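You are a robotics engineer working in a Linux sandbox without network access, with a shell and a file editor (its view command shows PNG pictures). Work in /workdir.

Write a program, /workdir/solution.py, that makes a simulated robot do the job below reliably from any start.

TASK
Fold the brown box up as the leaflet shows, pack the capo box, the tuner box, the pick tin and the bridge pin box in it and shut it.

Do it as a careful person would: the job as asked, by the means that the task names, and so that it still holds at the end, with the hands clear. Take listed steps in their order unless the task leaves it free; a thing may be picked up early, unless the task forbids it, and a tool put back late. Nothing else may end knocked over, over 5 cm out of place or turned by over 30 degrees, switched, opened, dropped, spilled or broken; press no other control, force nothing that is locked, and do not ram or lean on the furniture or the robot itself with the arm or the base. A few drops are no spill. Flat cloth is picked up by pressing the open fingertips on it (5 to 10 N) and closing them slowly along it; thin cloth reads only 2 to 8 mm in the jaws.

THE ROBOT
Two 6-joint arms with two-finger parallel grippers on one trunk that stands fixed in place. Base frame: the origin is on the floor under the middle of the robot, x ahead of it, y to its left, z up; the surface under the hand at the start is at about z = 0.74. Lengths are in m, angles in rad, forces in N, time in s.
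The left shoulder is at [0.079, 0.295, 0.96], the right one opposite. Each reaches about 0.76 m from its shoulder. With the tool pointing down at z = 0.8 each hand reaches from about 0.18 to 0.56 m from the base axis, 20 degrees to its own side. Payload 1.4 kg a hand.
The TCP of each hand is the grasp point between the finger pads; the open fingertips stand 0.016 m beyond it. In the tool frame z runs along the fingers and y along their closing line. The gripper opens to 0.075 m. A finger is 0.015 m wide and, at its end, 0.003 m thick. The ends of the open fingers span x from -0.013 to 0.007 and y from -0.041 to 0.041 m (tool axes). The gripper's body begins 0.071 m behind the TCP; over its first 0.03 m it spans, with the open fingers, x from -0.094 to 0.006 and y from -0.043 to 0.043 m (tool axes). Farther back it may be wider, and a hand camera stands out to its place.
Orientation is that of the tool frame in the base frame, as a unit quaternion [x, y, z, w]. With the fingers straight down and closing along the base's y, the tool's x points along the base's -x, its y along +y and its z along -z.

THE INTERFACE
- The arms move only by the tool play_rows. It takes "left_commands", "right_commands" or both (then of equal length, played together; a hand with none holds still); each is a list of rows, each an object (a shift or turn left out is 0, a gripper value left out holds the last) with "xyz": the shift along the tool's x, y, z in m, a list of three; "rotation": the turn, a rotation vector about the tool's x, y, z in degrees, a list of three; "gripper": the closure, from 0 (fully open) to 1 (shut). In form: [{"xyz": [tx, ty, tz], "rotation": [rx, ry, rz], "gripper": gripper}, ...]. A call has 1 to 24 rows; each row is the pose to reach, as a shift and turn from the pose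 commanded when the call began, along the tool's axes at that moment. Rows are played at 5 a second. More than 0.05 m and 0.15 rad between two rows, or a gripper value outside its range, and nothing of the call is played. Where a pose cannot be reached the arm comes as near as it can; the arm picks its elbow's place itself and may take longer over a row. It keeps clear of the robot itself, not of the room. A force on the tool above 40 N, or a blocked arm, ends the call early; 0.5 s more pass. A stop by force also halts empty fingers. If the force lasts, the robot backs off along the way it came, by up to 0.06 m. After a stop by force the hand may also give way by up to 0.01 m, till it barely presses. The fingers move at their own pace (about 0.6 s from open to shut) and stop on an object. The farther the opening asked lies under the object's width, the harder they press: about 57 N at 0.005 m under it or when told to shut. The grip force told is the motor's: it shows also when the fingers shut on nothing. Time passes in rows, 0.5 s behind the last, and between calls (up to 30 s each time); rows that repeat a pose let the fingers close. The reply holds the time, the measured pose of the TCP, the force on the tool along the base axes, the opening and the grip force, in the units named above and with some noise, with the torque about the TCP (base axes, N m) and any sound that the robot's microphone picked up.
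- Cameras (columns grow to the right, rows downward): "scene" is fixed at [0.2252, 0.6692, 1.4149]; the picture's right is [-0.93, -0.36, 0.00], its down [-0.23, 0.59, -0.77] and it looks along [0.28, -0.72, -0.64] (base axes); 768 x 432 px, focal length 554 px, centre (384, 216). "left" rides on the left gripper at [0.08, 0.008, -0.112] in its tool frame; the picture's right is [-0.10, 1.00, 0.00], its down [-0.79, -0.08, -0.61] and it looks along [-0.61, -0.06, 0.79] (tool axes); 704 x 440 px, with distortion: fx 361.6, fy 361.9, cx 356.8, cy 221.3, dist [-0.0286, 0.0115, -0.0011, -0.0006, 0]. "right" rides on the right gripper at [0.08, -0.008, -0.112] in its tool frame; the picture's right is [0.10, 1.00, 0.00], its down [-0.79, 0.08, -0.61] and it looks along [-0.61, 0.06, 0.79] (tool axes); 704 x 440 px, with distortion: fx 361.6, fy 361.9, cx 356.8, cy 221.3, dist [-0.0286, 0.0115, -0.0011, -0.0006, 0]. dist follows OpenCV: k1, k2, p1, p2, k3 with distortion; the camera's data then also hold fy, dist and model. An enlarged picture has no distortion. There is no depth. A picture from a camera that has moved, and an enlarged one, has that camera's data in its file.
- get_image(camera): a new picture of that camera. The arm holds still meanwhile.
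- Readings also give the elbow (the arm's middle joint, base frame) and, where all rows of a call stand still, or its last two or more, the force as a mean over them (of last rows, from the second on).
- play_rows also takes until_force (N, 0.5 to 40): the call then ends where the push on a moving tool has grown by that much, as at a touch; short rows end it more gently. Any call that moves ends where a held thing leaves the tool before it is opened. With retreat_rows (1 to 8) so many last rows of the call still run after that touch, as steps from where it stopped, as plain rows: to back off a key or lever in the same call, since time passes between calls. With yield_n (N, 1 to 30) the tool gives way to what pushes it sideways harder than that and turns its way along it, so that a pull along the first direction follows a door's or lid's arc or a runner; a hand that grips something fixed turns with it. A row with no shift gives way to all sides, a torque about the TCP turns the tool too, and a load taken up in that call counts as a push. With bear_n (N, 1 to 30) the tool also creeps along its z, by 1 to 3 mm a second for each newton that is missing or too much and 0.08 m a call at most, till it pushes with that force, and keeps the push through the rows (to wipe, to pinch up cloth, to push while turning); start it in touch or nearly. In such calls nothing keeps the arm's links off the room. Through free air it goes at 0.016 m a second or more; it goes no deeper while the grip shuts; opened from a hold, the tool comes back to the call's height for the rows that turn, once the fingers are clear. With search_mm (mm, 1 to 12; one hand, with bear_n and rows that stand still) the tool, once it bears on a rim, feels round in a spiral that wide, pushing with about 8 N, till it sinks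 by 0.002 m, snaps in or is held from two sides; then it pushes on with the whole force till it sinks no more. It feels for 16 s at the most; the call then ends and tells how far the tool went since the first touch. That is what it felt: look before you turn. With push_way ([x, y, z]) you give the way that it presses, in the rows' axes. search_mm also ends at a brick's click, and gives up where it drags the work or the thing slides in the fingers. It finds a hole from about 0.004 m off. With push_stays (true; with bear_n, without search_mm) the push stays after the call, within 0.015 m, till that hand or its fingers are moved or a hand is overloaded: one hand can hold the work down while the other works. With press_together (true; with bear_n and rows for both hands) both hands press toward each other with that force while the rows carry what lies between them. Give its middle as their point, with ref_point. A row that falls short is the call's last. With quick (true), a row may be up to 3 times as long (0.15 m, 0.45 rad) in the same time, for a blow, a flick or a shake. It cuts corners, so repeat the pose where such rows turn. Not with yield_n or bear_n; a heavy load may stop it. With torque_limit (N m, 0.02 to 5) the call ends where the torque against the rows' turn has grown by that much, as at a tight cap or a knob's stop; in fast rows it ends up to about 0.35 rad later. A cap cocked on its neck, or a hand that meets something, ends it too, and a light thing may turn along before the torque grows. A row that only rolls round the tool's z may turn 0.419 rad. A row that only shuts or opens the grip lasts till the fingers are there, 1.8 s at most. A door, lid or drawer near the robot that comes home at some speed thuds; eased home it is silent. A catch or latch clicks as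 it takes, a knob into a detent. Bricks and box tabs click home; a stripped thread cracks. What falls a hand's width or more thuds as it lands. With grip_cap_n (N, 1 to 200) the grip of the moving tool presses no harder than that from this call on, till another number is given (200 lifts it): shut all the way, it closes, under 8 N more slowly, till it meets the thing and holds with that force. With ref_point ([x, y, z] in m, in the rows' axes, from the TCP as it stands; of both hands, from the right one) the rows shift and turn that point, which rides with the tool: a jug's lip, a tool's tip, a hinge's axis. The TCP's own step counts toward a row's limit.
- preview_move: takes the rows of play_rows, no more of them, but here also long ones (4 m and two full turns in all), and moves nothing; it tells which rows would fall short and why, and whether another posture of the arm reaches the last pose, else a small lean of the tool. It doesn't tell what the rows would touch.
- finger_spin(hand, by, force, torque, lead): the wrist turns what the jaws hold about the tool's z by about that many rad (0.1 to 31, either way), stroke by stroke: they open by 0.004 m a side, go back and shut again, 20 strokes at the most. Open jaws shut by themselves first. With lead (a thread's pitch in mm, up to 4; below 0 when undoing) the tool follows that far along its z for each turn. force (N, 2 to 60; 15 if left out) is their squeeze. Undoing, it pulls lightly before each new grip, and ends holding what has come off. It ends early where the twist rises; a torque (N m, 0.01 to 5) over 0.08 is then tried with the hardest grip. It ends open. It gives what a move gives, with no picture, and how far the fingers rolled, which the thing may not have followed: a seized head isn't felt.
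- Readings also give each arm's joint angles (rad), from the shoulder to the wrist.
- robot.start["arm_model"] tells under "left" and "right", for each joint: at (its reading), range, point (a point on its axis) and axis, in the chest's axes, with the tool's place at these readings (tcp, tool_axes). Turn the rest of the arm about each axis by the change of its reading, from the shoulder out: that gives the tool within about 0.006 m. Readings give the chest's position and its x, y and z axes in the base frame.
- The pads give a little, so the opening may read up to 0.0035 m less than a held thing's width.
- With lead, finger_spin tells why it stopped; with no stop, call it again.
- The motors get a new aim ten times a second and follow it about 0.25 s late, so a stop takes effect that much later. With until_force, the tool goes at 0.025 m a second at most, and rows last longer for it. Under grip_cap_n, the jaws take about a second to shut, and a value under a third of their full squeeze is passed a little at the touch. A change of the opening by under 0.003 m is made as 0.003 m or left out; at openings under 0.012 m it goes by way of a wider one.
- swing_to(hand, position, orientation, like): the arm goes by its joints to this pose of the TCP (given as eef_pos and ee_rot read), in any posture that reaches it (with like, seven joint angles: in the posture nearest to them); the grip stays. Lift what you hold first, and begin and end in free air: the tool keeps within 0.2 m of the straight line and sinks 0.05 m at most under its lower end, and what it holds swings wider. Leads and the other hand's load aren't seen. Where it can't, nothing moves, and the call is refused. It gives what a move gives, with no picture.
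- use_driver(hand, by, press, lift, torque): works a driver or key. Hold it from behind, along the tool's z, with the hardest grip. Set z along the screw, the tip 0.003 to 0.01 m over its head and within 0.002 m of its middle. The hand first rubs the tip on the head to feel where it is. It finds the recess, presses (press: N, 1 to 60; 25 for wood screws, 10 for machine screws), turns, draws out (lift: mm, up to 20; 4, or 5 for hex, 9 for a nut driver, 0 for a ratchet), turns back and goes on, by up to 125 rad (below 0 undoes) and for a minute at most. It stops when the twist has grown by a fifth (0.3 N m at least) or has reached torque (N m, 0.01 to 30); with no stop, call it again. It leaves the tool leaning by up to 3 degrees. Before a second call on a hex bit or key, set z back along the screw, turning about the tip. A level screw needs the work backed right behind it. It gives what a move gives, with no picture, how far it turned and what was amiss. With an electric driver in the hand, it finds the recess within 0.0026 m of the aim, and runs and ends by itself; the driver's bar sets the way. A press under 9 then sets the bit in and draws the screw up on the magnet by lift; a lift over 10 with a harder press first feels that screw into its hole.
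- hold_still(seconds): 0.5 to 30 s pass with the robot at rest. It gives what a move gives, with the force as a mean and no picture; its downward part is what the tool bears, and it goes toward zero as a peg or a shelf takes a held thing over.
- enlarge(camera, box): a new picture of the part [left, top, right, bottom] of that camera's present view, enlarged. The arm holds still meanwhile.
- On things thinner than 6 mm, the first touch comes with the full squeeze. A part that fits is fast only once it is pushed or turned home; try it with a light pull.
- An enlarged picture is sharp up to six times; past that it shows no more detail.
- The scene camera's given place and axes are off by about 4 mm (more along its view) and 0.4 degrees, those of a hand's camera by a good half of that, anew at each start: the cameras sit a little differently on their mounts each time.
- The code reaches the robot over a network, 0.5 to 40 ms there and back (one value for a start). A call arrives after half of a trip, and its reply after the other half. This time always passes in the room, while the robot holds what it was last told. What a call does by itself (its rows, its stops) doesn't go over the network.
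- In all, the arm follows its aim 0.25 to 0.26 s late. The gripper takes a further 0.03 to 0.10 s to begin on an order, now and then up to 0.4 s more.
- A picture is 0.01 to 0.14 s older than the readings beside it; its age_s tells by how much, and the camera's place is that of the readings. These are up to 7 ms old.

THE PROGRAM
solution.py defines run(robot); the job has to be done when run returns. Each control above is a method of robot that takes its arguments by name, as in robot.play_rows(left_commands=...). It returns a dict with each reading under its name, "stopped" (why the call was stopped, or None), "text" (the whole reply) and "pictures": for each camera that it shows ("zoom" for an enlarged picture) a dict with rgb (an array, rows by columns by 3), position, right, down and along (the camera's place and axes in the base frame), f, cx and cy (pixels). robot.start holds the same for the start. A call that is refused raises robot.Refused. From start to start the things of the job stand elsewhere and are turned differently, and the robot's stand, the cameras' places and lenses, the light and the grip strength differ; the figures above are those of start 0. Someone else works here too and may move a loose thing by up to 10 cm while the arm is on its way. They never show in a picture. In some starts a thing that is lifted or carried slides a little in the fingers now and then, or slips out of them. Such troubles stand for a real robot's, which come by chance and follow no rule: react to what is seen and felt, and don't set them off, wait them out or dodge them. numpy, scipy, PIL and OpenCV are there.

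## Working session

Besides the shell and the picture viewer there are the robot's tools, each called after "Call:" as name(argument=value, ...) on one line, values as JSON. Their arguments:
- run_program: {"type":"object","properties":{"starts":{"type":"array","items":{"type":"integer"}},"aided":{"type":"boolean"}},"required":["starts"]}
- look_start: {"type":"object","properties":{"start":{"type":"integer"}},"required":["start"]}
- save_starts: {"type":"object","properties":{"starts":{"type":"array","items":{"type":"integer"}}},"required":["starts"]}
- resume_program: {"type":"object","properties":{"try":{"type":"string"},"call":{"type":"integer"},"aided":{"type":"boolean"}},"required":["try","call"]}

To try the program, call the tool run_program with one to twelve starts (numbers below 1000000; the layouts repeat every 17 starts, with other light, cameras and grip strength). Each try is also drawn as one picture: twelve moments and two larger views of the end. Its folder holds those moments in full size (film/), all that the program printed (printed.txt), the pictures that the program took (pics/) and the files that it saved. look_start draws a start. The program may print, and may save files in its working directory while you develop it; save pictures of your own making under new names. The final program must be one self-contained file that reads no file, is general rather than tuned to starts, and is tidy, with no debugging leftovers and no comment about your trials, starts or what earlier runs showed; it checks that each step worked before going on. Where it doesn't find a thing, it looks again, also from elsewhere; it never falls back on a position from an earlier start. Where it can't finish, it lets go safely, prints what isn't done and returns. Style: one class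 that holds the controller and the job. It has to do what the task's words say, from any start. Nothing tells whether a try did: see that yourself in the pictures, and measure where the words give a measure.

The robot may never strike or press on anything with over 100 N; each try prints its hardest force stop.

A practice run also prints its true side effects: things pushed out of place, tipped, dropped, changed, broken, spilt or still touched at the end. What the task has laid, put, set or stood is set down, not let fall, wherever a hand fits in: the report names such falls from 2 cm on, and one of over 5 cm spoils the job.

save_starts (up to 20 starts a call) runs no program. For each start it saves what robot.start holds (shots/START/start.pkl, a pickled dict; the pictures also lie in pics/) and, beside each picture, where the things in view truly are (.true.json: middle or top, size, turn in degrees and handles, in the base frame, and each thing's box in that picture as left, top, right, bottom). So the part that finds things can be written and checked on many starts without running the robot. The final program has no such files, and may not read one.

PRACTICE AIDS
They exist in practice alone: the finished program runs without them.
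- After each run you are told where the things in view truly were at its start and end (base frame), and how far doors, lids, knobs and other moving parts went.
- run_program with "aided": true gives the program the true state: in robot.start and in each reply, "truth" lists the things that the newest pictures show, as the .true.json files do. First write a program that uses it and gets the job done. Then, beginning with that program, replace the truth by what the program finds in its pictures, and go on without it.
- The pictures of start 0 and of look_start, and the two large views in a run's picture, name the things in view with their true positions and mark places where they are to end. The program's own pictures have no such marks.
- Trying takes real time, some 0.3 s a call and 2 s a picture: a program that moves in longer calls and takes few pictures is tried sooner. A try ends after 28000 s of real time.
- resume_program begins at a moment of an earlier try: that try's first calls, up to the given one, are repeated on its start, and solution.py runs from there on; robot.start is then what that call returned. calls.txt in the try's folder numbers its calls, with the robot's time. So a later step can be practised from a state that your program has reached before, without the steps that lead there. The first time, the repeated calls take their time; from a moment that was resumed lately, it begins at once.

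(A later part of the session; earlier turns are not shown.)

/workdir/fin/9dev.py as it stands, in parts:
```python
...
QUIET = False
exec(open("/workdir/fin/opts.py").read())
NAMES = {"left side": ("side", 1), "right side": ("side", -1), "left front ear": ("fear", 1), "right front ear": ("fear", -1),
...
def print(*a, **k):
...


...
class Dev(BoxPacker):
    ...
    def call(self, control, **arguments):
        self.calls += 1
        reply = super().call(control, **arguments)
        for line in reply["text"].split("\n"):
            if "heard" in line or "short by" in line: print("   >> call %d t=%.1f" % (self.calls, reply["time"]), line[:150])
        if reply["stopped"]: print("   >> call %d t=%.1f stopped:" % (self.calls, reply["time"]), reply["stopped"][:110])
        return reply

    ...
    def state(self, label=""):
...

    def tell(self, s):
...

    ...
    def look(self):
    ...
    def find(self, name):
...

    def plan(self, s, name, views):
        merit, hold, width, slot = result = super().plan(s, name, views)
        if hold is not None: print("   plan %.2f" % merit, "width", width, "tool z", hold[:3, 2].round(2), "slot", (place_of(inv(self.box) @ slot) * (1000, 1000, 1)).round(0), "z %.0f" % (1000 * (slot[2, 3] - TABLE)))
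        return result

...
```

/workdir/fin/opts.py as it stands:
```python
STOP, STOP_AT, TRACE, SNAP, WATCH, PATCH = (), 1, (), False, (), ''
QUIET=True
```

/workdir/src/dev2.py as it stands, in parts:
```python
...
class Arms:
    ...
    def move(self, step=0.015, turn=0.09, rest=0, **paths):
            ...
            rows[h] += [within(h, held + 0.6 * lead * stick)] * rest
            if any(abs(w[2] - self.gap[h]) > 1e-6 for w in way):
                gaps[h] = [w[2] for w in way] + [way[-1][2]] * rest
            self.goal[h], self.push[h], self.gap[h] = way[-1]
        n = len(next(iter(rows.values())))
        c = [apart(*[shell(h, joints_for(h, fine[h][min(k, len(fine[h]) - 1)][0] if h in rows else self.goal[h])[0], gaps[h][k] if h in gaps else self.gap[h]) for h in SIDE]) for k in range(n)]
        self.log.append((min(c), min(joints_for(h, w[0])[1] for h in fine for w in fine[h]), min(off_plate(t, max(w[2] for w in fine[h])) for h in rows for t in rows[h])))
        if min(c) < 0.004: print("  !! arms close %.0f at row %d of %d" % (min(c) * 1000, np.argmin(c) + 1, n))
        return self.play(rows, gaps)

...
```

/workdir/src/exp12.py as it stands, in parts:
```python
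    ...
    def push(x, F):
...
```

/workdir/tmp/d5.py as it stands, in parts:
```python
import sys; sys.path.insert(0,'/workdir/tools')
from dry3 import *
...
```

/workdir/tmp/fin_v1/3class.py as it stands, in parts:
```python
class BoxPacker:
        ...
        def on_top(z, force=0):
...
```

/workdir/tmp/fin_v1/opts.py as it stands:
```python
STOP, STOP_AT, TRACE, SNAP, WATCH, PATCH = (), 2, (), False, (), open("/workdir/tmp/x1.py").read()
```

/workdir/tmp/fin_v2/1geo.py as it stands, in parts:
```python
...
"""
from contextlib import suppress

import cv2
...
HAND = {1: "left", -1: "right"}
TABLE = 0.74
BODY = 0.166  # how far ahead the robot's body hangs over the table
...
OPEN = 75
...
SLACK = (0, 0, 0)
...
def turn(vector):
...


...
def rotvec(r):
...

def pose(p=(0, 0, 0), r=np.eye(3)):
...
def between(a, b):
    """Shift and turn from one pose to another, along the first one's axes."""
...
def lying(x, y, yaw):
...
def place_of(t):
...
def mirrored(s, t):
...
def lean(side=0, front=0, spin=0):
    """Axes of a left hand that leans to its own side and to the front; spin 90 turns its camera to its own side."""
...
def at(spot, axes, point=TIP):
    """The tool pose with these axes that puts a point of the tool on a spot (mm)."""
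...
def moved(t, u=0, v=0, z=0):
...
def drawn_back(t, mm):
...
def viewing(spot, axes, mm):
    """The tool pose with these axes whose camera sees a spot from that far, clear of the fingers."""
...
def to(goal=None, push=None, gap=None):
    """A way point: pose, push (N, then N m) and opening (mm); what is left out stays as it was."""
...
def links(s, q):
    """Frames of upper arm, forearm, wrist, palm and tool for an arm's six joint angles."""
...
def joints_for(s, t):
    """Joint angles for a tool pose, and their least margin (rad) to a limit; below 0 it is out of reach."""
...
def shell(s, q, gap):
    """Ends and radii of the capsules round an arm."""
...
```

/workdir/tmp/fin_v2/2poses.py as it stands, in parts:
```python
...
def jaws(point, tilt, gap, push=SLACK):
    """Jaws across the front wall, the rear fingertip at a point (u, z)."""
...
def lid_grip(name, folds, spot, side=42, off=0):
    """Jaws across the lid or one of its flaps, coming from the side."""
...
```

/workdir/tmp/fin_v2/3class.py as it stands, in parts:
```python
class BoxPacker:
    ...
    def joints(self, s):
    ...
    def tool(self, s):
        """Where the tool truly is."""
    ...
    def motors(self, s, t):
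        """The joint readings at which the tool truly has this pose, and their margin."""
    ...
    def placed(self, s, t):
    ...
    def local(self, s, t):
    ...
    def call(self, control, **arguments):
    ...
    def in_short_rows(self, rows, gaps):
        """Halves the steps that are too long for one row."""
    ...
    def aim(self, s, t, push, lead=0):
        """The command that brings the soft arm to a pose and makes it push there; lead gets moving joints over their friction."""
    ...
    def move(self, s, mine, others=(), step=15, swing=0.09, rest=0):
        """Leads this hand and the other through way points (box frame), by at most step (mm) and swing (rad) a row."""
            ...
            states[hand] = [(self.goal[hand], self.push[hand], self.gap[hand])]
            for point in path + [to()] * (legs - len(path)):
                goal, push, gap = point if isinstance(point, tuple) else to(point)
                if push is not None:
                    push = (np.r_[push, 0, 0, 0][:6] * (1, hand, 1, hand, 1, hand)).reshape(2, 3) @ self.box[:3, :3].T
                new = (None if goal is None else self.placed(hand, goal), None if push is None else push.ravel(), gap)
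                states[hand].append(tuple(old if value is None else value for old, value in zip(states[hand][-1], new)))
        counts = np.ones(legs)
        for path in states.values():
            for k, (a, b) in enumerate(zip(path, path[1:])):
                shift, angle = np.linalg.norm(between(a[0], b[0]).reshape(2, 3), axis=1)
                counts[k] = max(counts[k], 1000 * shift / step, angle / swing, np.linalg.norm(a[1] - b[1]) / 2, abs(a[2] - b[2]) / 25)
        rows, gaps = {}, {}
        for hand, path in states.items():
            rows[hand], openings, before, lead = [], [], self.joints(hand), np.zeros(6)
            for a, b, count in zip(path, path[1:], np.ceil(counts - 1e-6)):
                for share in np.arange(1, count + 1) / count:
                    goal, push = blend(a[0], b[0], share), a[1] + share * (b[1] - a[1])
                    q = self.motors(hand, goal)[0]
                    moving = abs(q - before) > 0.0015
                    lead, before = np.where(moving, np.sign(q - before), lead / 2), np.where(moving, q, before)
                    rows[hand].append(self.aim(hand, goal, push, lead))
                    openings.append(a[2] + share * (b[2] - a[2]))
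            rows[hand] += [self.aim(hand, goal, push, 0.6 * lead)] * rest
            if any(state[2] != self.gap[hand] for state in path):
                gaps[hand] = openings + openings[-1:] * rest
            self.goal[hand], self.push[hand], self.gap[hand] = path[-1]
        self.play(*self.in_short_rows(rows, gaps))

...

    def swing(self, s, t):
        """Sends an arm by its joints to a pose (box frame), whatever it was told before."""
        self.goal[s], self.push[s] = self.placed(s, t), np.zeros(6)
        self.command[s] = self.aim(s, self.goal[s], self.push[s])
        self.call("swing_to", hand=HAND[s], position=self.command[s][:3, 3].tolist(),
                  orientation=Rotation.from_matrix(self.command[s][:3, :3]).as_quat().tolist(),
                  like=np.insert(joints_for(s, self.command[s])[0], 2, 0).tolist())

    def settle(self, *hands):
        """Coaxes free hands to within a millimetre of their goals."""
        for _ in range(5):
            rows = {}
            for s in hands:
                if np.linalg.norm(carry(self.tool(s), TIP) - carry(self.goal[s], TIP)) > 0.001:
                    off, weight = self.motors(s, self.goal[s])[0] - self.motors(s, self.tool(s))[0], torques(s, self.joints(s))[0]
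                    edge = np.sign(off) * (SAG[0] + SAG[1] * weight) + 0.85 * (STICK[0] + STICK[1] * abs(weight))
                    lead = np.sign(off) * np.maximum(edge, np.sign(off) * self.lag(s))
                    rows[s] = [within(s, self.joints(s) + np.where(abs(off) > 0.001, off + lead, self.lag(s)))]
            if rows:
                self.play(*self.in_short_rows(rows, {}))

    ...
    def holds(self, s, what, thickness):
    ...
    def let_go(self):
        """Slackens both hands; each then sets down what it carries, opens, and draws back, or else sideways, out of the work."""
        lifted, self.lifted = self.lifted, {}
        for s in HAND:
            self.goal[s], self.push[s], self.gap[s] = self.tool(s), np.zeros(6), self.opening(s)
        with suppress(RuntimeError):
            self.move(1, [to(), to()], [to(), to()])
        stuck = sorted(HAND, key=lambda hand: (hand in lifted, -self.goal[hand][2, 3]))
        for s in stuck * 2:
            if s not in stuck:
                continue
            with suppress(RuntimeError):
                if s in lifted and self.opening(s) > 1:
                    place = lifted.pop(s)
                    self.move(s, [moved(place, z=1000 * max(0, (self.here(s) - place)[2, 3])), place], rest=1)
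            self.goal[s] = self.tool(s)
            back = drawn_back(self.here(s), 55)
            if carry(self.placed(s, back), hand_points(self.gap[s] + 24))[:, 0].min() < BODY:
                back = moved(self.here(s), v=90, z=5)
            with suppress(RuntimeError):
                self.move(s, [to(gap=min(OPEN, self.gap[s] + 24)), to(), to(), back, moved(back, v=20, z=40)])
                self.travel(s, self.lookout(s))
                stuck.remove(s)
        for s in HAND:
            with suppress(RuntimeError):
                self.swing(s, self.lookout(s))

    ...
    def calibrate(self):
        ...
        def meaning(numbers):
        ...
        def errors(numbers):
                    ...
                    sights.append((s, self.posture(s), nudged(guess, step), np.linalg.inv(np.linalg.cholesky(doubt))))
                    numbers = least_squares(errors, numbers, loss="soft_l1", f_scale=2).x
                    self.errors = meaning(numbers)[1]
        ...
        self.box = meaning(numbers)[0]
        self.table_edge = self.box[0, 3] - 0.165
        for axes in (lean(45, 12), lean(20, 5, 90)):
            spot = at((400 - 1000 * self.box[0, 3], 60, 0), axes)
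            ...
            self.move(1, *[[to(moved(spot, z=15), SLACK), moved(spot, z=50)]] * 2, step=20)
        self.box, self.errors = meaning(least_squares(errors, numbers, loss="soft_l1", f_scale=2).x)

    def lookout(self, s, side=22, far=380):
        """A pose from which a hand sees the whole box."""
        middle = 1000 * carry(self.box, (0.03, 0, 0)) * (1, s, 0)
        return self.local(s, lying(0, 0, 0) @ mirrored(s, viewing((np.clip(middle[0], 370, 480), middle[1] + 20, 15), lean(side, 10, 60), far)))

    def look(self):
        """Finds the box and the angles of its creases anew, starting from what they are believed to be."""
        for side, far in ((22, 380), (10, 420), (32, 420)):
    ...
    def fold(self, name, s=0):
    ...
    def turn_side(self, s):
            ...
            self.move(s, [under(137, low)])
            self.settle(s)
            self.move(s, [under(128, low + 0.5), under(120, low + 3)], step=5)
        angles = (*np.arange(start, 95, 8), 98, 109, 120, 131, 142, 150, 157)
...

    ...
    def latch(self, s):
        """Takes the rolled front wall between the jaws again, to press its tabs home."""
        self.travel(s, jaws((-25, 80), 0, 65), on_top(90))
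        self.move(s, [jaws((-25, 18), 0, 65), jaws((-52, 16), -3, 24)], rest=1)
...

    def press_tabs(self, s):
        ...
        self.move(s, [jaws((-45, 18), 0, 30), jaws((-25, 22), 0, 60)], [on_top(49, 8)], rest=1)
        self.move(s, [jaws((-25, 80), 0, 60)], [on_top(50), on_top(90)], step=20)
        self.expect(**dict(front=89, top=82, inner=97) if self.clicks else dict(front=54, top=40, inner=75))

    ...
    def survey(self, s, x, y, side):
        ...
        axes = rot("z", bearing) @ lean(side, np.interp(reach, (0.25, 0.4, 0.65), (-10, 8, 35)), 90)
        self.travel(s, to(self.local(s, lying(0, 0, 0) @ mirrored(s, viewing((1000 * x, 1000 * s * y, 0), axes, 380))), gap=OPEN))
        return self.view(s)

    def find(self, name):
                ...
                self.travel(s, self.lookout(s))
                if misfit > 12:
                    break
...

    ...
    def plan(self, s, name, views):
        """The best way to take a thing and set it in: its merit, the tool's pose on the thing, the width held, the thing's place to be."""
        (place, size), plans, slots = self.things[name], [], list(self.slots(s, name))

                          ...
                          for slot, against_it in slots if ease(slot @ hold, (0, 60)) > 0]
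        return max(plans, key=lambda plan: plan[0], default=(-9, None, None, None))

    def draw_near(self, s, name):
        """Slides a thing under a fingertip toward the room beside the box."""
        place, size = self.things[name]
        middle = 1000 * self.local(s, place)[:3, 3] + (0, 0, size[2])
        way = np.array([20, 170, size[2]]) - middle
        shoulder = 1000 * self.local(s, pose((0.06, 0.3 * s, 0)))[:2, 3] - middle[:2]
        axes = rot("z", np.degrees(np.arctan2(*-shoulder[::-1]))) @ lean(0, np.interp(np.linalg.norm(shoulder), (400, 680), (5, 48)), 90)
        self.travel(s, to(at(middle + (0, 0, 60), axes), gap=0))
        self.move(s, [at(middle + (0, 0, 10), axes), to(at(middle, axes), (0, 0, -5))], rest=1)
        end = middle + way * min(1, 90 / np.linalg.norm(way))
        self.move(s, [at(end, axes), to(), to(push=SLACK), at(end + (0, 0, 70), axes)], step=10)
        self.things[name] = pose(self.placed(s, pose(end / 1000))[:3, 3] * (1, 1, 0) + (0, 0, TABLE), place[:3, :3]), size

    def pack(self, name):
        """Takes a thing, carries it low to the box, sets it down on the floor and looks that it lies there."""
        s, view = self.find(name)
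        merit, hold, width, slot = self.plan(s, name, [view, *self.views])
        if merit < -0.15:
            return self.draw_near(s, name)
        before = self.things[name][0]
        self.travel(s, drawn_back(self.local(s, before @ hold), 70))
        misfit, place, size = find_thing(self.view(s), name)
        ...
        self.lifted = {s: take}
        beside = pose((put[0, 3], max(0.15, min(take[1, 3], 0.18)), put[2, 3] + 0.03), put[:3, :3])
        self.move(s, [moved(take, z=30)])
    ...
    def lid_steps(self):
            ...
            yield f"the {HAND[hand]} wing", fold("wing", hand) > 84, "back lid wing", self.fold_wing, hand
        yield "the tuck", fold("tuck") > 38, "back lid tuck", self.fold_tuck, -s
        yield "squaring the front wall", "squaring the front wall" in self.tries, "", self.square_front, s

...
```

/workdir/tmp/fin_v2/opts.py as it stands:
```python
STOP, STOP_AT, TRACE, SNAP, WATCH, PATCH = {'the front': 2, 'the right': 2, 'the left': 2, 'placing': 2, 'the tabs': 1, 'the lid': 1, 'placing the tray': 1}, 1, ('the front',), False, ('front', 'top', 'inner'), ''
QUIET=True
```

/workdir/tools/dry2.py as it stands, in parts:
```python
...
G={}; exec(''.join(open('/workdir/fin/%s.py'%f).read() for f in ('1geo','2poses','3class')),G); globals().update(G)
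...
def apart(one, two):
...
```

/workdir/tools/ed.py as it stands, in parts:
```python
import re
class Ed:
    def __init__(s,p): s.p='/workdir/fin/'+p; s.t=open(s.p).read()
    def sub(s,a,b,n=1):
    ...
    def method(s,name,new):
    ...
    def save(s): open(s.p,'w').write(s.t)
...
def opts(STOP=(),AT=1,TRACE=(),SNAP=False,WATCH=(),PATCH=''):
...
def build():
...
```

```bash
cd /workdir; cat > tmp/e1.py <<'EOF'
import sys; sys.path.insert(0,'/workdir/tools'); from ed import *
G.sub('from contextlib import suppress\n','import re\nfrom contextlib import suppress\n')
C.method('play','''    def rows(self, s, commands):
        steps = [between(self.command[s], t) for t in commands]
        return [{"xyz": step[:3].tolist(), "rotation": np.degrees(step[3:]).tolist()} for step in steps]

    def play(self, rows, gaps):
        """Plays poses and openings. Card may slide out of the jaws, and a few rows may fall a little short; any other stop is trouble."""
        patience = 4
        while any(rows.values()):
            rows, gaps = self.in_short_rows(rows, gaps)
            commands = {s: self.rows(s, rows[s][:24]) for s in rows}
            for s in gaps:
                for row, gap in zip(commands[s], gaps[s]):
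                    row["gripper"] = float(np.clip(1 - gap / OPEN, 0, 1))
            reply, played = self.call("play_rows", **{HAND[s] + "_commands": commands[s] for s in rows}), 24
            short = re.search(r"row (\\d+)[^)]*short by (\\S+) m and (\\S+) rad", reply["text"])
            if reply["stopped"] or short:
                before, self.command = self.command, {s: links(s, self.joints(s))[-1] for s in HAND}
                if not reply["stopped"] and patience and float(short[2]) < 0.012 and float(short[3]) < 0.1:
                    played, patience, self.command = int(short[1]), patience - 1, before
                    for s in rows:
                        self.send(s, [before[s], *rows[s]][played - 1])
                elif "left the tool" in (reply["stopped"] or "") and not self.lifted:
                    played, count = int(reply["stopped"].split()[3]) - 1, len(next(iter(rows.values())))
                    rows = {s: rows.get(s) or [self.aim(s, self.goal[s], self.push[s])] * count for s in HAND}
                    gaps = {s: gaps.get(s) or [self.gap[s]] * count for s in HAND}
                else:
                    raise RuntimeError(reply["stopped"] or "a pose was out of reach")
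            else:
                self.command.update({s: rows[s][:24][-1] for s in rows})
            rows, gaps = ({s: values[played:] for s, values in table.items()} for table in (rows, gaps))
''')
C.sub('self.play(*self.in_short_rows(rows, gaps))','self.play(rows, gaps)')
C.sub('''            if rows:
                self.play(*self.in_short_rows(rows, {}))''','''            self.play(rows, {})''')
C.sub('''        for path in states.values():
            for k, (a, b) in enumerate(zip(path, path[1:])):
                shift, angle = np.linalg.norm(between(a[0], b[0]).reshape(2, 3), axis=1)
                counts[k] = max(counts[k], 1000 * shift / step, angle / swing, np.linalg.norm(a[1] - b[1]) / 2, abs(a[2] - b[2]) / 25)
''','''        for hand, path in states.items():
            for k, (a, b) in enumerate(zip(path, path[1:])):
                shift, angle = np.linalg.norm(between(a[0], b[0]).reshape(2, 3), axis=1)
                elbows = [max(0.55, self.motors(hand, state[0])[0][2]) for state in (a, b)]  # a stretched arm must go slowly
                counts[k] = max(counts[k], 1000 * shift / step, angle / swing, np.linalg.norm(a[1] - b[1]) / 2, abs(a[2] - b[2]) / 25,
                                np.ptp(elbows) / np.interp(min(elbows), (0.6, 1.2), (0.05, 0.25)))
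''')
C.method('travel','''    def way(self, s, t, count=0):
        """Poses (box frame) by which a hand gets to another one, turning all its joints evenly."""
        start, end = (joints_for(s, goal)[0] for goal in (self.goal[s], self.placed(s, t)))
        return [self.local(s, links(s, q)[-1]) for q in np.linspace(start, end, 1 + (count or 1 + int(max(abs(end - start)) / 0.4)))[1:]]

    def travel(self, s, mine, others=None):
        """Goes through free air to a way point for this hand and one for the other."""
        points = {hand: point if isinstance(point, tuple) else to(point) for hand, point in ((s, mine), (-s, others)) if point is not None}
        self.move(s, *([to(t, SLACK, gap) for t in self.way(hand, goal, 4 * (len(points) - 1))] for hand, (goal, _, gap) in points.items()),
                  step=35, swing=0.14, rest=1)

    def reaches(self, s, path):
        """Whether the robot would lead a hand through these poses, with a little room to spare toward its body."""
        commands = [self.aim(s, moved(self.placed(s, t), u=-5), np.zeros(6)) for t in self.way(s, path[0]) + path[1:]]
        return "short by" not in self.call("preview_move", **{HAND[s] + "_commands": self.rows(s, commands)})["text"]

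    def send(self, s, command):
        """Sends an arm by its joints to a commanded pose, whatever it was told before."""
        self.call("swing_to", hand=HAND[s], position=command[:3, 3].tolist(), orientation=Rotation.from_matrix(command[:3, :3]).as_quat().tolist(),
                  like=np.insert(joints_for(s, command)[0], 2, 0).tolist())
        self.command[s] = command
''')
C.method('swing','''    def swing(self, s, t):
        self.goal[s], self.push[s] = self.placed(s, t), np.zeros(6)
        self.send(s, self.aim(s, self.goal[s], self.push[s]))
''')
C.sub('''        self.table_edge = self.box[0, 3] - 0.165
''','')
C.sub('''        self.box, self.errors = meaning(least_squares(errors, numbers, loss="soft_l1", f_scale=2).x)
''','''        self.box, self.errors = meaning(least_squares(errors, numbers, loss="soft_l1", f_scale=2).x)
        # The views hardly tell how far ahead it all lies; on that the motors' readings are taken at their word.
        ahead = np.mean([links(s, self.joints(s))[-1][0, 3] - self.tool(s)[0, 3] for s in HAND]) - 0.002
        for s in HAND:
            self.errors[s][12] += ahead
            self.goal[s] = self.tool(s)
        self.box[0, 3] += ahead
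        self.table_edge = self.box[0, 3] - 0.165
''')
# packing
C.sub('''        self.travel(s, to(self.local(s, lying(0, 0, 0) @ mirrored(s, viewing((1000 * x, 1000 * s * y, 0), axes, 380))), gap=OPEN))
''','''        self.travel(s, to(self.local(s, lying(0, 0, 0) @ mirrored(s, viewing((1000 * x, 1000 * s * y, 0), axes, 380))), gap=OPEN), self.lookout(-s, 36))
''')
C.sub('''                self.travel(s, self.lookout(s))
                if misfit > 12:''','''                if misfit > 12:''')
C.sub('''        """The best way to take a thing and set it in: its merit, the tool's pose on the thing, the width held, the thing's place to be."""''',
'''        """The best way to take a thing and set it in, if there is one: the tool's pose on the thing, the width held, the thing's place to be."""''')
C.sub('''        return max(plans, key=lambda plan: plan[0], default=(-9, None, None, None))
''','''        for merit, hold, width, slot in sorted(plans, key=lambda plan: -plan[0]):
            take, put = self.local(s, place @ hold), self.local(s, slot @ hold)
            if merit > 0.1 - 0.25 * self.tries.count(self.tries[-1]) and self.reaches(s, [drawn_back(take, 70), take, *self.route(s, take, put), put]):
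                return hold, width, slot

    def route(self, s, take, put):
        """Poses that lift a thing, carry it low round the box's corner, turn it beside the box and bring it over its place."""
        spin = (joints_for(s, self.placed(s, put))[0] - joints_for(s, self.placed(s, take))[0]) @ (-1, 0, 0, 0, 0, 1)
        angle = rotvec(put[:3, :3] @ take[:3, :3].T)[2]
        angle += 2 * np.pi * np.round((spin - angle) / (2 * np.pi))
        corner, beside = moved(take, v=max(0, 165 - 1000 * take[1, 3]), z=30)[:3, 3], np.array([-0.015, 0.175, put[2, 3] + 0.03])
        low = [pose(corner + min(1, share) * (beside - corner), turn((0, 0, max(0, share - 0.5) * angle)) @ take[:3, :3]) for share in np.linspace(0, 1.5, 7)]
        return [moved(take, z=30), *low, moved(low[-1], z=28), moved(put, z=58)]
''')
C.method('draw_near','''    def draw_near(self, s, name):
        """Slides a thing under a fingertip toward the room beside the box."""
        place, size = self.things[name]
        middle = 1000 * self.local(s, place)[:3, 3] + (0, 0, size[2])
        way = (np.array([0, 185, size[2]]) - middle) * (middle[1] > 130, 1, 0)
        shoulder = 1000 * self.local(s, pose((0.06, 0.3 * s, 0)))[:2, 3] - middle[:2]
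        u, v = shoulder / np.linalg.norm(shoulder) * np.interp(np.linalg.norm(shoulder), (400, 680), (5, 48))
        axes = lean(v, -u - np.interp(place[0, 3], (BODY, BODY + 0.09), (28, 0)), 90)
        self.travel(s, to(at(middle + (0, 0, 60), axes), gap=0))
        self.move(s, [at(middle + (0, 0, 10), axes), to(at(middle, axes), (0, 0, -5))], rest=1)
        end = middle + way * min(1, 90 / np.linalg.norm(way))
        self.move(s, [at(end, axes), to(), to(push=SLACK), at(end + (0, 0, 70), axes)], step=10)
        self.things[name] = pose(self.placed(s, pose(end / 1000))[:3, 3] * (1, 1, 0) + (0, 0, TABLE), place[:3, :3]), size
''')
C.sub('''        merit, hold, width, slot = self.plan(s, name, [view, *self.views])
        if merit < -0.15:
            return self.draw_near(s, name)
        before = self.things[name][0]
''','''        plan = self.plan(s, name, [view, *self.views])
        if not plan:
            return self.draw_near(s, name)
        (hold, width, slot), before = plan, self.things[name][0]
''')
t=C.t; a=t.index('        beside = pose((put[0, 3]'); b=t.index('        self.settle(s)\n        self.lifted = {s: put}')
C.t=t[:a]+'''        lift, *route = self.route(s, take, put)
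        self.move(s, [lift])
        self.holds(s, name, width)
        self.move(s, route, step=22, swing=0.12)
'''+t[b:]; C.save()
C.sub('''        self.move(s, [jaws((-25, 80), 0, 60)], [on_top(50), on_top(90)], step=20)''','''        self.move(s, [moved(jaws((-25, 80), 0, 60)[0], v=30)], [on_top(50), on_top(90, v=80)], step=20)''')
C.sub('self.travel(s, jaws((-25, 80), 0, 65), on_top(90))','self.travel(s, jaws((-25, 80), 0, 65), on_top(90, v=90))')
D.sub('''        merit, hold, width, slot = result = super().plan(s, name, views)
        if hold is not None: print("   plan %.2f" % merit, "width"''','''        c = self.calls
        result = super().plan(s, name, views)
        hold, width, slot = result or (None,) * 3
        print("   previews", self.calls - c)
        if hold is not None: print("   plan", "width"''')
D.sub('''            if "heard" in line or "short by" in line:''','''            if "heard" in line or "short by" in line and control != "preview_move":''')
opts(); open('/workdir/fin/opts.py','a').write('QUIET=True\n'); build()
EOF
python3 tmp/e1.py; sed -n '/def in_short_rows/,/return rows/p' fin/3class.py | head -5
```

```text
    def in_short_rows(self, rows, gaps):
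        """Halves the steps that are too long for one row."""
        k = 0
        while k < len(next(iter(rows.values()))):
            before = {s: rows[s][k - 1] if k else self.command[s] for s in rows}
```

Call:
resume_program(try="093_start12", call=223, aided=true)

```text
start 12: the program ran to its end; ended at 749 s after 241 calls; force stops 0; side effects: none; picture: runs/103_start12/film.png
truly, at the start (base frame, m): brown box middle [0.356, -0.105, 0.741], turned -104.0 degrees; capo box middle [0.281, 0.127, 0.749], turned 48.0 degrees; brown box inside top [0.357, -0.106, 0.743], turned -104.0 degrees; tuner box middle [0.546, -0.325, 0.749], turned -154.0 degrees; pick tin middle [0.37, 0.141, 0.748], turned 20.0 degrees; bridge pin box middle [0.361, -0.372, 0.748], turned -145.0 degrees; brown box left front ear middle [0.292, 0.024, 0.741], turned to -0.0 degrees (shut 90.0, open 0.0); brown box right side middle [0.328, -0.211, 0.741], turned to 0.0 degrees (shut 90.0, open 0.0); brown box right front ear middle [0.237, -0.187, 0.741], turned to -0.0 degrees (shut 90.0, open 0.0); brown box wall top middle [0.242, -0.076, 0.741], turned to -0.0 degrees (shut 90.0, open 0.0); brown box front wall middle [0.267, -0.082, 0.741], turned to -0.0 degrees (shut 90.0, open 0.0); brown box left side middle [0.383, 0.0, 0.741], turned to 0.0 degrees (shut 90.0, open 0.0); brown box inner wall middle [0.217, -0.07, 0.741], turned to 0.0 degrees (shut 90.0, open 0.0); brown box right back ear middle [0.417, -0.234, 0.741], turned to 0.0 degrees (shut 90.0, open 0.0); power lead middle [0.302, -0.462, 0.743]; brown box left back ear middle [0.471, -0.023, 0.741], turned to 0.0 degrees (shut 90.0, open 0.0)
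truly, at the end (base frame, m): brown box middle [0.38, -0.04, 0.741], turned -90.0 degrees; brown box right lid wing middle [0.385, -0.122, 0.768], turned to 91.3 degrees (shut 90.0, open 0.0); brown box right side middle [0.38, -0.127, 0.764], turned to 89.5 degrees (shut 90.0, open 0.0); brown box left lid wing middle [0.385, 0.042, 0.768], turned to 88.8 degrees (shut 90.0, open 0.0); brown box left side middle [0.38, 0.047, 0.764], turned to 89.4 degrees (shut 90.0, open 0.0); brown box right front ear middle [0.314, -0.098, 0.764], turned to 89.6 degrees (shut 90.0, open 0.0); brown box left front ear middle [0.314, 0.018, 0.764], turned to 89.6 degrees (shut 90.0, open 0.0); brown box wall top middle [0.314, -0.04, 0.787], turned to 81.0 degrees (shut 90.0, open 0.0); brown box lid middle [0.387, -0.04, 0.785], turned to 93.9 degrees (shut 90.0, open 0.0); brown box lid flap middle [0.322, -0.04, 0.766], turned to 85.7 degrees (shut 90.0, open 0.0); brown box inner wall middle [0.318, -0.04, 0.765], turned to 98.0 degrees (shut 90.0, open 0.0); brown box front wall middle [0.311, -0.04, 0.764], turned to 89.4 degrees (shut 90.0, open 0.0); brown box back wall middle [0.45, -0.04, 0.764], turned to 87.3 degrees (shut 90.0, open 0.0); graphite bottle middle [0.562, 0.247, 0.769], turned -90.0 degrees; power plug middle [0.41, -0.441, 0.746], turned -90.0 degrees; care case middle [0.337, 0.417, 0.756], turned -90.0 degrees
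truly, parts that move: brown box left front ear turns from 90 (shut) to 0 (open) degrees: -0 at the start, -78 to 164.3 on the way, 89.6 at the end; brown box right side turns from 90 (shut) to 0 (open) degrees: 0 at the start, 0 to 160.7 on the way, 89.5 at the end; brown box right front ear turns from 90 (shut) to 0 (open) degrees: -0 at the start, -78.1 to 161.3 on the way, 89.6 at the end; brown box wall top turns from 90 (shut) to 0 (open) degrees: -0 at the start, -0.8 to 85.1 on the way, 81 at the end; brown box front wall turns from 90 (shut) to 0 (open) degrees: -0 at the start, -5.1 to 90.7 on the way, 89.4 at the end; brown box left side turns from 90 (shut) to 0 (open) degrees: 0 at the start, 0 to 160.7 on the way, 89.4 at the end; brown box inner wall turns from 90 (shut) to 0 (open) degrees: 0 at the start, -1.2 to 130.9 on the way, 98 at the end; brown box right back ear turns from 90 (shut) to 0 (open) degrees: 0 at the start, -78.1 to 168.3 on the way, 89.4 at the end
Trouble with packing the capo box: the capo box is not where it was
The box is folded, packed and shut.
end c464 t=749 box 380 -40 z741 yaw 0 tilt 0 Rwing=91 Rside=90 Lwing=89 Lside=89 Rfear=90 Lfear=90 top=81 lid=94 Rbear=89 Lbear=90 tuck=86
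TRIES {'the tuck': 2, 'packing the capo box': 2} troubles ('packing the capo box',)
```

```bash
cd /workdir; cut -c1-190 runs/103_start12/log.txt | grep -v inspect
```

```text
state 093_start12/state_223_418.50.pkl
  look[223] t=421 box 395 -28 -1 off -1 9 2 top=96(76) inner=92(103) back=45 lid=46 Lwing=95(89)
== the right wing -1
   >> call 250 t=454.8 stopped: stopped in row 4 (right hand): the held thing left the tool; the commanded pose is now the measured one
  look[253] t=462 box 399 -32 -2 off -0 9 1 top=96(76) back=47 lid=45 Lwing=95(89) Rwing=93
== the tuck +1
  look[265] t=486 box 402 -33 -3 off -1 9 1 top=97(74) back=45 lid=42 tuck=39(51)
== squaring the front wall -1
  look[277] t=507 box 403 -33 -3 off -1 9 1 top=97(84) tuck=37(51)
== the tuck +1
  look[289] t=529 box 409 -35 -4 off -1 9 2 top=97(82) back=42 lid=40 tuck=55
== placing the open box -1
  look[298] t=542 box 384 -31 -1 off -0 8 1 top=98(82)
== packing the capo box 
   found left [276. 133.  49.] (72, 36, 18) true [281. 127. 749.  48.   0.]
   previews 1
   plan width 36 tool z [ 0.09  0.   -1.  ] slot [-26.  32. -90.] z 3
Trouble with packing the capo box: the capo box is not where it was
  look[314] t=568 box 383 -30 -1 off -1 9 1 top=98(82)
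== packing the capo box 
   found left [252.  61.  49.] (72, 36, 18) true [255.  54. 749.  48.   0.]
   previews 13
   plan width 36 tool z [-0.5   0.   -0.87] slot [-26.  32.  90.] z 3
  look[354] t=604 box 382 -30 -0 off -1 8 2 top=98(82)
== packing the tuner box 
   found right [ 550. -314.   27.] (62, 40, 18) true [ 546. -325.  749. -154.    0.]
   previews 1
   plan width 40 tool z [ 0.34  0.   -0.94] slot [ 23. -37.  90.] z 3
  look[382] t=640 box 382 -29 -0 off -1 9 2 top=99(82)
== packing the pick tin 
   found left [364. 150.  20.] (55, 40, 16) true [370. 141. 748.  20.   0.]
   previews 1
   plan width 40 tool z [ 0.17  0.   -0.98] slot [ 23.  40. -90.] z 3
  look[406] t=677 box 382 -30 -0 off -1 8 2 top=100(82)
== packing the bridge pin box 
   found right [ 367. -364.   36.] (50, 36, 16) true [ 361. -372.  748. -145.    0.]
   previews 1
   plan width 36 tool z [ 0.  0. -1.] slot [-26. -43.  90.] z 3
  look[435] t=712 box 382 -30 -0 off -1 8 2 top=100(81)
== shutting the lid +1
  look[461] t=749 box 379 -32 1 off -1 8 1 top=101(81) back=89 lid=91(94) tuck=88(86) Lwing=95(89) Rwing=94(91)
The box is folded, packed and shut.
end c464 t=749 box 380 -40 z741 yaw 0 tilt 0 Rwing=91 Rside=90 Lwing=89 Lside=89 Rfear=90 Lfear=90 top=81 lid=94 Rbear=89 Lbear=90 tuck=86
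TRIES {'the tuck': 2, 'packing the capo box': 2} troubles ('packing the capo box',)
```

```bash
cd /workdir; cat > tmp/e1.py <<'EOF'
import sys; sys.path.insert(0,'/workdir/tools'); from ed import *
C.sub('fold("tuck") > 38','fold("tuck") > 32')
C.sub('"squaring the front wall" in self.tries, ','"squaring the front wall" in self.tries[-1:], ')
PATCH='''
keepbox=packer.box; packer.box=lying(0,0,0)
packer.travel(1, to(at((260,250,40), lean(0,0,90)),gap=0), to(at((260,250,40), lean(0,0,90)),gap=0))
packer.move(1, [at((x,250,40), lean(0,0,90)) for x in (215,196,215,260)], [at((260,300,60), lean(0,0,90))], step=6, rest=1)
print("stop", packer.tell(1), packer.tell(-1))
packer.travel(1, to(at((400,200,250), lean(0,0,90)),gap=0), to(at((400,200,250), lean(0,0,90)),gap=0))
try:
    packer.move(1, *[[at((400,y,250), lean(0,0,90)) for y in (120,94,120,200)]]*2, step=4, rest=1)
except RuntimeError as e: print("stop", e)
print("stop", packer.tell(1), packer.tell(-1))
packer.box=keepbox
packer.let_go(); packer.look(); packer.tries.append("x")
for name in ("capo box","tuner box"):
    s,view=packer.find(name); packer.draw_near(s,name); print("stop exp", place_of(packer.things[name][0])); packer.look(); packer.find(name); packer.look()
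raise SystemExit("stop")
'''
opts(PATCH=PATCH); open('/workdir/fin/opts.py','a').write('QUIET=False\n'); build()
EOF
python3 tmp/e1.py
```

```text
(no output)
```

Call:
resume_program(try="103_start12", call=314, aided=true)

```text
start 12: the program ran to its end; ended at 645 s after 42 calls; force stops 0; side effects: none; picture: runs/104_start12/film.png
truly, at the start (base frame, m): brown box middle [0.356, -0.105, 0.741], turned -104.0 degrees; capo box middle [0.281, 0.127, 0.749], turned 48.0 degrees; brown box inside top [0.357, -0.106, 0.743], turned -104.0 degrees; tuner box middle [0.546, -0.325, 0.749], turned -154.0 degrees; pick tin middle [0.37, 0.141, 0.748], turned 20.0 degrees; bridge pin box middle [0.361, -0.372, 0.748], turned -145.0 degrees; brown box left front ear middle [0.292, 0.024, 0.741], turned to -0.0 degrees (shut 90.0, open 0.0); brown box right side middle [0.328, -0.211, 0.741], turned to 0.0 degrees (shut 90.0, open 0.0); brown box right front ear middle [0.237, -0.187, 0.741], turned to -0.0 degrees (shut 90.0, open 0.0); brown box wall top middle [0.242, -0.076, 0.741], turned to -0.0 degrees (shut 90.0, open 0.0); brown box front wall middle [0.267, -0.082, 0.741], turned to -0.0 degrees (shut 90.0, open 0.0); brown box left side middle [0.383, 0.0, 0.741], turned to 0.0 degrees (shut 90.0, open 0.0); brown box inner wall middle [0.217, -0.07, 0.741], turned to 0.0 degrees (shut 90.0, open 0.0); brown box right back ear middle [0.417, -0.234, 0.741], turned to 0.0 degrees (shut 90.0, open 0.0); power lead middle [0.302, -0.462, 0.743]; brown box left back ear middle [0.471, -0.023, 0.741], turned to 0.0 degrees (shut 90.0, open 0.0)
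truly, at the end (base frame, m): brown box middle [0.384, -0.039, 0.741], turned -92.0 degrees; capo box middle [0.262, 0.118, 0.749], turned 48.0 degrees; brown box inside top [0.386, -0.039, 0.743], turned -92.0 degrees; tuner box middle [0.485, -0.286, 0.749], turned -154.0 degrees; pick tin middle [0.37, 0.141, 0.748], turned 20.0 degrees; bridge pin box middle [0.361, -0.372, 0.748], turned -145.0 degrees; brown box right lid wing middle [0.479, -0.124, 0.839], turned to 91.9 degrees (shut 90.0, open 0.0); brown box left lid wing middle [0.486, 0.039, 0.839], turned to 89.0 degrees (shut 90.0, open 0.0); brown box left side middle [0.388, 0.048, 0.764], turned to 89.0 degrees (shut 90.0, open 0.0); brown box right side middle [0.381, -0.126, 0.764], turned to 89.5 degrees (shut 90.0, open 0.0); brown box left front ear middle [0.321, 0.022, 0.764], turned to 89.6 degrees (shut 90.0, open 0.0); brown box right front ear middle [0.316, -0.094, 0.764], turned to 89.6 degrees (shut 90.0, open 0.0); brown box lid flap middle [0.497, -0.044, 0.909], turned to 53.8 degrees (shut 90.0, open 0.0); brown box wall top middle [0.318, -0.036, 0.787], turned to 81.5 degrees (shut 90.0, open 0.0); brown box right back ear middle [0.449, -0.103, 0.764], turned to 86.0 degrees (shut 90.0, open 0.0); brown box left back ear middle [0.453, 0.02, 0.764], turned to 87.5 degrees (shut 90.0, open 0.0)
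truly, parts that move: brown box left front ear turns from 90 (shut) to 0 (open) degrees: -0 at the start, -0 to 89.6 on the way, 89.6 at the end; brown box right side turns from 90 (shut) to 0 (open) degrees: 0 at the start, 0 to 89.5 on the way, 89.5 at the end; brown box right front ear turns from 90 (shut) to 0 (open) degrees: -0 at the start, -0 to 89.6 on the way, 89.6 at the end; brown box wall top turns from 90 (shut) to 0 (open) degrees: -0 at the start, -0 to 85.1 on the way, 81.5 at the end; brown box front wall turns from 90 (shut) to 0 (open) degrees: -0 at the start, -0 to 90.7 on the way, 89.4 at the end; brown box left side turns from 90 (shut) to 0 (open) degrees: 0 at the start, 0 to 89 on the way, 89 at the end; brown box inner wall turns from 90 (shut) to 0 (open) degrees: 0 at the start, 0 to 104.9 on the way, 97.5 at the end; brown box right back ear turns from 90 (shut) to 0 (open) degrees: 0 at the start, 0 to 86.4 on the way, 86 at the end
state 103_start12/state_314_566.50.pkl
stop l tip [259. 247.  39.] err [-1. -3. -1.] gap 0.0 r tip [263. 298.  59.] err [ 3. -2. -1.] gap 0.0
   >> call 319 t=582.5 stopped: stopped in row 20 (left hand): the arm was blocked (arm near the other arm); the commanded pose is now the mea
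stop stopped in row 20 (left hand): the arm was blocked (arm near the other arm); the commanded pose is now the measured one
stop l tip [408. 122. 249.] err [  8. -78.  -1.] gap 0.0 r tip [420. 114. 249.] err [ 20. -86.  -1.] gap 0.0
  look[326] t=602 box 383 -31 -1 off -1 8 1 top=98(82)
   found left [252.  61.  49.] (72, 36, 18) true [255.  54. 749.  48.   0.]
stop exp [ 0.25339145  0.15061042 48.52278948]
  look[334] t=617 box 384 -31 -1 off -0 8 1 top=98(82)
   found left [257. 125.  49.] (72, 36, 18) true [262. 118. 749.  48.   0.]
  look[339] t=624 box 383 -31 -1 off -1 8 1 top=98(82)
   found right [ 549. -314.   27.] (62, 40, 18) true [ 546. -325.  749. -154.    0.]
stop exp [ 0.47139798 -0.26872872 27.4257813 ]
  look[348] t=639 box 383 -30 -1 off -1 9 1 top=98(82)
   found right [ 489. -274.   27.] (62, 40, 18) true [ 485. -286.  749. -154.    0.]
  look[353] t=645 box 383 -31 -1 off -1 8 1 top=98(82)
stop
end c356 t=645 box 384 -39 z741 yaw -2 tilt 0 Rwing=92 Lwing=89 Lside=89 Rside=90 Lfear=90 Rfear=90 tuck=54 top=82 Rbear=86 Lbear=88
TRIES {'the tuck': 2} troubles ('packing the capo box',)
```

```bash
cd /workdir; cat > tmp/e1.py <<'EOF'
import sys; sys.path.insert(0,'/workdir/tools'); from ed import *
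PATCH='''
packer.box=lying(0,0,0)
packer.travel(1, to(at((260,250,25), lean(0,0,90)),gap=0), to(at((260,250,40), lean(0,0,90)),gap=0))
for deep in (194,188,182):
  try:
    packer.move(1, [at((x,250,25), lean(0,0,90)) for x in (215,deep,215,260)], [at((260,y,60), lean(0,0,90)) for y in (260,280,300,250)], step=6, rest=1)
  except RuntimeError as e: print("stop", e)
  print("stop", packer.calls, packer.last["time"], packer.tell(1), packer.tell(-1))
raise SystemExit("stop")
'''
opts(PATCH=PATCH); open('/workdir/fin/opts.py','a').write('QUIET=False\n'); build()
EOF
python3 tmp/e1.py
```

```text
(no output)
```

Call:
resume_program(try="103_start12", call=314)

```text
start 12: the program ran to its end; ended at 581 s after 11 calls; force stops 0; side effects: none; picture: runs/105_start12/film.png
truly, at the start (base frame, m): brown box middle [0.356, -0.105, 0.741], turned -104.0 degrees; capo box middle [0.281, 0.127, 0.749], turned 48.0 degrees; brown box inside top [0.357, -0.106, 0.743], turned -104.0 degrees; tuner box middle [0.546, -0.325, 0.749], turned -154.0 degrees; pick tin middle [0.37, 0.141, 0.748], turned 20.0 degrees; bridge pin box middle [0.361, -0.372, 0.748], turned -145.0 degrees; brown box left front ear middle [0.292, 0.024, 0.741], turned to -0.0 degrees (shut 90.0, open 0.0); brown box right side middle [0.328, -0.211, 0.741], turned to 0.0 degrees (shut 90.0, open 0.0); brown box right front ear middle [0.237, -0.187, 0.741], turned to -0.0 degrees (shut 90.0, open 0.0); brown box wall top middle [0.242, -0.076, 0.741], turned to -0.0 degrees (shut 90.0, open 0.0); brown box front wall middle [0.267, -0.082, 0.741], turned to -0.0 degrees (shut 90.0, open 0.0); brown box left side middle [0.383, 0.0, 0.741], turned to 0.0 degrees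 (shut 90.0, open 0.0); brown box inner wall middle [0.217, -0.07, 0.741], turned to 0.0 degrees (shut 90.0, open 0.0); brown box right back ear middle [0.417, -0.234, 0.741], turned to 0.0 degrees (shut 90.0, open 0.0); power lead middle [0.302, -0.462, 0.743]; brown box left back ear middle [0.471, -0.023, 0.741], turned to 0.0 degrees (shut 90.0, open 0.0)
truly, at the end (base frame, m): brown box middle [0.384, -0.039, 0.741], turned -92.0 degrees; capo box middle [0.255, 0.054, 0.749], turned 48.0 degrees; brown box inside top [0.386, -0.039, 0.743], turned -92.0 degrees; tuner box middle [0.546, -0.325, 0.749], turned -154.0 degrees; bridge pin box middle [0.361, -0.372, 0.748], turned -145.0 degrees; care case middle [0.337, 0.417, 0.756], turned -90.0 degrees; brown box right front ear middle [0.316, -0.094, 0.764], turned to 89.6 degrees (shut 90.0, open 0.0); power lead middle [0.302, -0.462, 0.743]; brown box right side middle [0.381, -0.126, 0.764], turned to 89.5 degrees (shut 90.0, open 0.0); power plug middle [0.41, -0.441, 0.746], turned -90.0 degrees; brown box left front ear middle [0.321, 0.022, 0.764], turned to 89.6 degrees (shut 90.0, open 0.0); brown box wall top middle [0.318, -0.036, 0.787], turned to 81.5 degrees (shut 90.0, open 0.0); brown box front wall middle [0.315, -0.036, 0.764], turned to 89.4 degrees (shut 90.0, open 0.0); brown box inner wall middle [0.322, -0.036, 0.765], turned to 97.5 degrees (shut 90.0, open 0.0); brown box left side middle [0.388, 0.048, 0.764], turned to 89.0 degrees (shut 90.0, open 0.0); brown box right back ear middle [0.449, -0.103, 0.764], turned to 86.0 degrees (shut 90.0, open 0.0)
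truly, parts that move: brown box left front ear turns from 90 (shut) to 0 (open) degrees: -0 at the start, -0 to 89.6 on the way, 89.6 at the end; brown box right side turns from 90 (shut) to 0 (open) degrees: 0 at the start, 0 to 89.5 on the way, 89.5 at the end; brown box right front ear turns from 90 (shut) to 0 (open) degrees: -0 at the start, -0 to 89.6 on the way, 89.6 at the end; brown box wall top turns from 90 (shut) to 0 (open) degrees: -0 at the start, -0 to 81.5 on the way, 81.5 at the end; brown box front wall turns from 90 (shut) to 0 (open) degrees: -0 at the start, -0 to 89.4 on the way, 89.4 at the end; brown box left side turns from 90 (shut) to 0 (open) degrees: 0 at the start, 0 to 89 on the way, 89 at the end; brown box inner wall turns from 90 (shut) to 0 (open) degrees: 0 at the start, 0 to 97.5 on the way, 97.5 at the end; brown box right back ear turns from 90 (shut) to 0 (open) degrees: 0 at the start, 0 to 86 on the way, 86 at the end
state 103_start12/state_314_566.50.pkl
   >> call 316 t=572.0 left hand out of reach, approached as far as the arm can: row 11 (row 11: the arm would meet the robot's body; short by 0.008 m and 0.0 rad)
stop it found no way there; nothing moved
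stop 317 572.0 l tip [206. 250.  24.] err [-54.  -0.  -1.] gap 0.0 r tip [261. 274.  59.] err [ 1. 24. -1.] gap 0.0
   >> call 318 t=573.2 left hand out of reach, approached as far as the arm can: row 2 (row 2: the arm would meet the robot's body; short by 0.012 m and 0.017 rad)
stop a pose was out of reach
stop 318 573.2 l tip [206. 250.  24.] err [-54.   0.  -1.] gap 0.0 r tip [257. 281.  79.] err [-3. 31. 19.] gap 0.0
   >> call 319 t=576.0 left hand out of reach, approached as far as the arm can: row 11 (row 11: the arm would meet the robot's body; short by 0.004 m and 0.0 rad)
   >> call 322 t=578.3 left hand out of reach, approached as far as the arm can: row 1 (row 1: the arm would meet the robot's body; short by 0.009 m and 0.0 rad)
   >> call 325 t=580.5 left hand out of reach, approached as far as the arm can: row 1 (row 1: the arm would meet the robot's body; short by 0.017 m and 0.017 rad)
stop a pose was out of reach
stop 325 580.5 l tip [206. 249.  24.] err [-54.  -1.  -1.] gap 0.0 r tip [257. 274.  61.] err [-3. 24.  1.] gap 0.0
stop
end c325 t=580 box 384 -39 z741 yaw -2 tilt 0 Rwing=92 Lwing=89 Rside=90 Lside=89 Lfear=90 Rfear=90 tuck=54 top=82 Rbear=86 Lbear=88
TRIES {'the tuck': 2} troubles ('packing the capo box',)
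```

```bash
cd /workdir; cat > tmp/e1.py <<'EOF'
import sys; sys.path.insert(0,'/workdir/tools'); from ed import *
G.sub('import re\n','')
C.method('play','''    def play(self, rows, gaps):
        """Plays poses and openings. Card may slide out of the jaws; any other stop is trouble."""
        while any(rows.values()):
            rows, gaps = self.in_short_rows(rows, gaps)
            commands = {s: self.rows(s, rows[s][:24]) for s in rows}
            for s in gaps:
                for row, gap in zip(commands[s], gaps[s]):
                    row["gripper"] = float(np.clip(1 - gap / OPEN, 0, 1))
            reply, played = self.call("play_rows", **{HAND[s] + "_commands": commands[s] for s in rows}), 24
            self.command.update({s: rows[s][:24][-1] for s in rows})
            if reply["stopped"] or "short by" in reply["text"]:
                self.command = {s: links(s, self.joints(s))[-1] for s in HAND}
                if self.lifted or "left the tool" not in (reply["stopped"] or ""):
                    raise RuntimeError(reply["stopped"] or "a pose was out of reach")
                played, count = int(reply["stopped"].split()[3]) - 1, len(next(iter(rows.values())))
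                rows = {s: rows.get(s) or [self.aim(s, self.goal[s], self.push[s])] * count for s in HAND}
                gaps = {s: gaps.get(s) or [self.gap[s]] * count for s in HAND}
            rows, gaps = ({s: values[played:] for s, values in table.items()} for table in (rows, gaps))
''')
C.method('send','')
C.method('swing','''    def swing(self, s, t):
        """Sends an arm by its joints to a pose (box frame), whatever it was told before."""
        command = self.aim(s, self.placed(s, t), np.zeros(6))
        self.call("swing_to", hand=HAND[s], position=command[:3, 3].tolist(), orientation=Rotation.from_matrix(command[:3, :3]).as_quat().tolist(),
                  like=np.insert(joints_for(s, command)[0], 2, 0).tolist())
        self.command[s], self.goal[s], self.push[s] = command, self.placed(s, t), np.zeros(6)
''')
opts(); open('/workdir/fin/opts.py','a').write('QUIET=True\n'); build()
EOF
python3 tmp/e1.py; cat > tmp/d4.py <<'EOF'
import sys; sys.path.insert(0,'/workdir/tools')
from dry3 import *
np.set_printoptions(suppress=True,precision=0,linewidth=200)
def table(one,two):
    (a, ra), (b, rb) = one, two
    return np.array([[apart((a[i:i+1],ra[i:i+1]),(b[j:j+1],rb[j:j+1])) for j in range(len(rb))] for i in range(len(ra))])
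box=lying(.395,-.028,-2); up=dict(back=45,lid=46)
for spot,side in (((221,57),38),((221,57),44),((221,62),38),((226,57),38)):
  c=box@lid_grip('lid',up,spot,side)
  for ws in (60,66):
    out=[]
    for ang in (90,100,110,118):
        w=box@mirrored(-1,lid_grip('wing',{**up,'wing':ang},(188,104),ws))
        T=table(shell(1,joints_for(1,c)[0],3),shell(-1,joints_for(-1,w)[0],3)); i=np.unravel_index(T.argmin(),T.shape)
        out.append('%d:%.0f %s m%.2f'%(ang,1000*T.min(),tuple(map(int,i)),joints_for(-1,w)[1]))
    print(spot,side,ws,*out)
EOF
python3 tmp/d4.py
```

```text
(221, 57) 38 60 90:82 (3, 4) m0.72 100:72 (5, 11) m0.80 110:48 (5, 11) m0.65 118:26 (6, 11) m0.56
(221, 57) 38 66 90:87 (3, 4) m0.64 100:77 (3, 4) m0.72 110:61 (5, 11) m0.56 118:34 (6, 11) m0.45
(221, 57) 44 60 90:93 (3, 4) m0.72 100:77 (5, 11) m0.80 110:51 (5, 11) m0.65 118:31 (5, 11) m0.56
(221, 57) 44 66 90:97 (3, 4) m0.64 100:87 (3, 6) m0.72 110:64 (5, 11) m0.56 118:39 (6, 11) m0.45
(221, 62) 38 60 90:87 (3, 4) m0.72 100:74 (5, 11) m0.80 110:49 (5, 11) m0.65 118:29 (6, 11) m0.56
(221, 62) 38 66 90:91 (3, 4) m0.64 100:82 (3, 4) m0.72 110:62 (5, 11) m0.56 118:36 (6, 11) m0.45
(226, 57) 38 60 90:83 (3, 4) m0.72 100:70 (5, 11) m0.80 110:47 (5, 11) m0.65 118:25 (6, 11) m0.56
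(226, 57) 38 66 90:88 (3, 4) m0.64 100:79 (3, 4) m0.72 110:61 (5, 11) m0.56 118:33 (6, 11) m0.45
```

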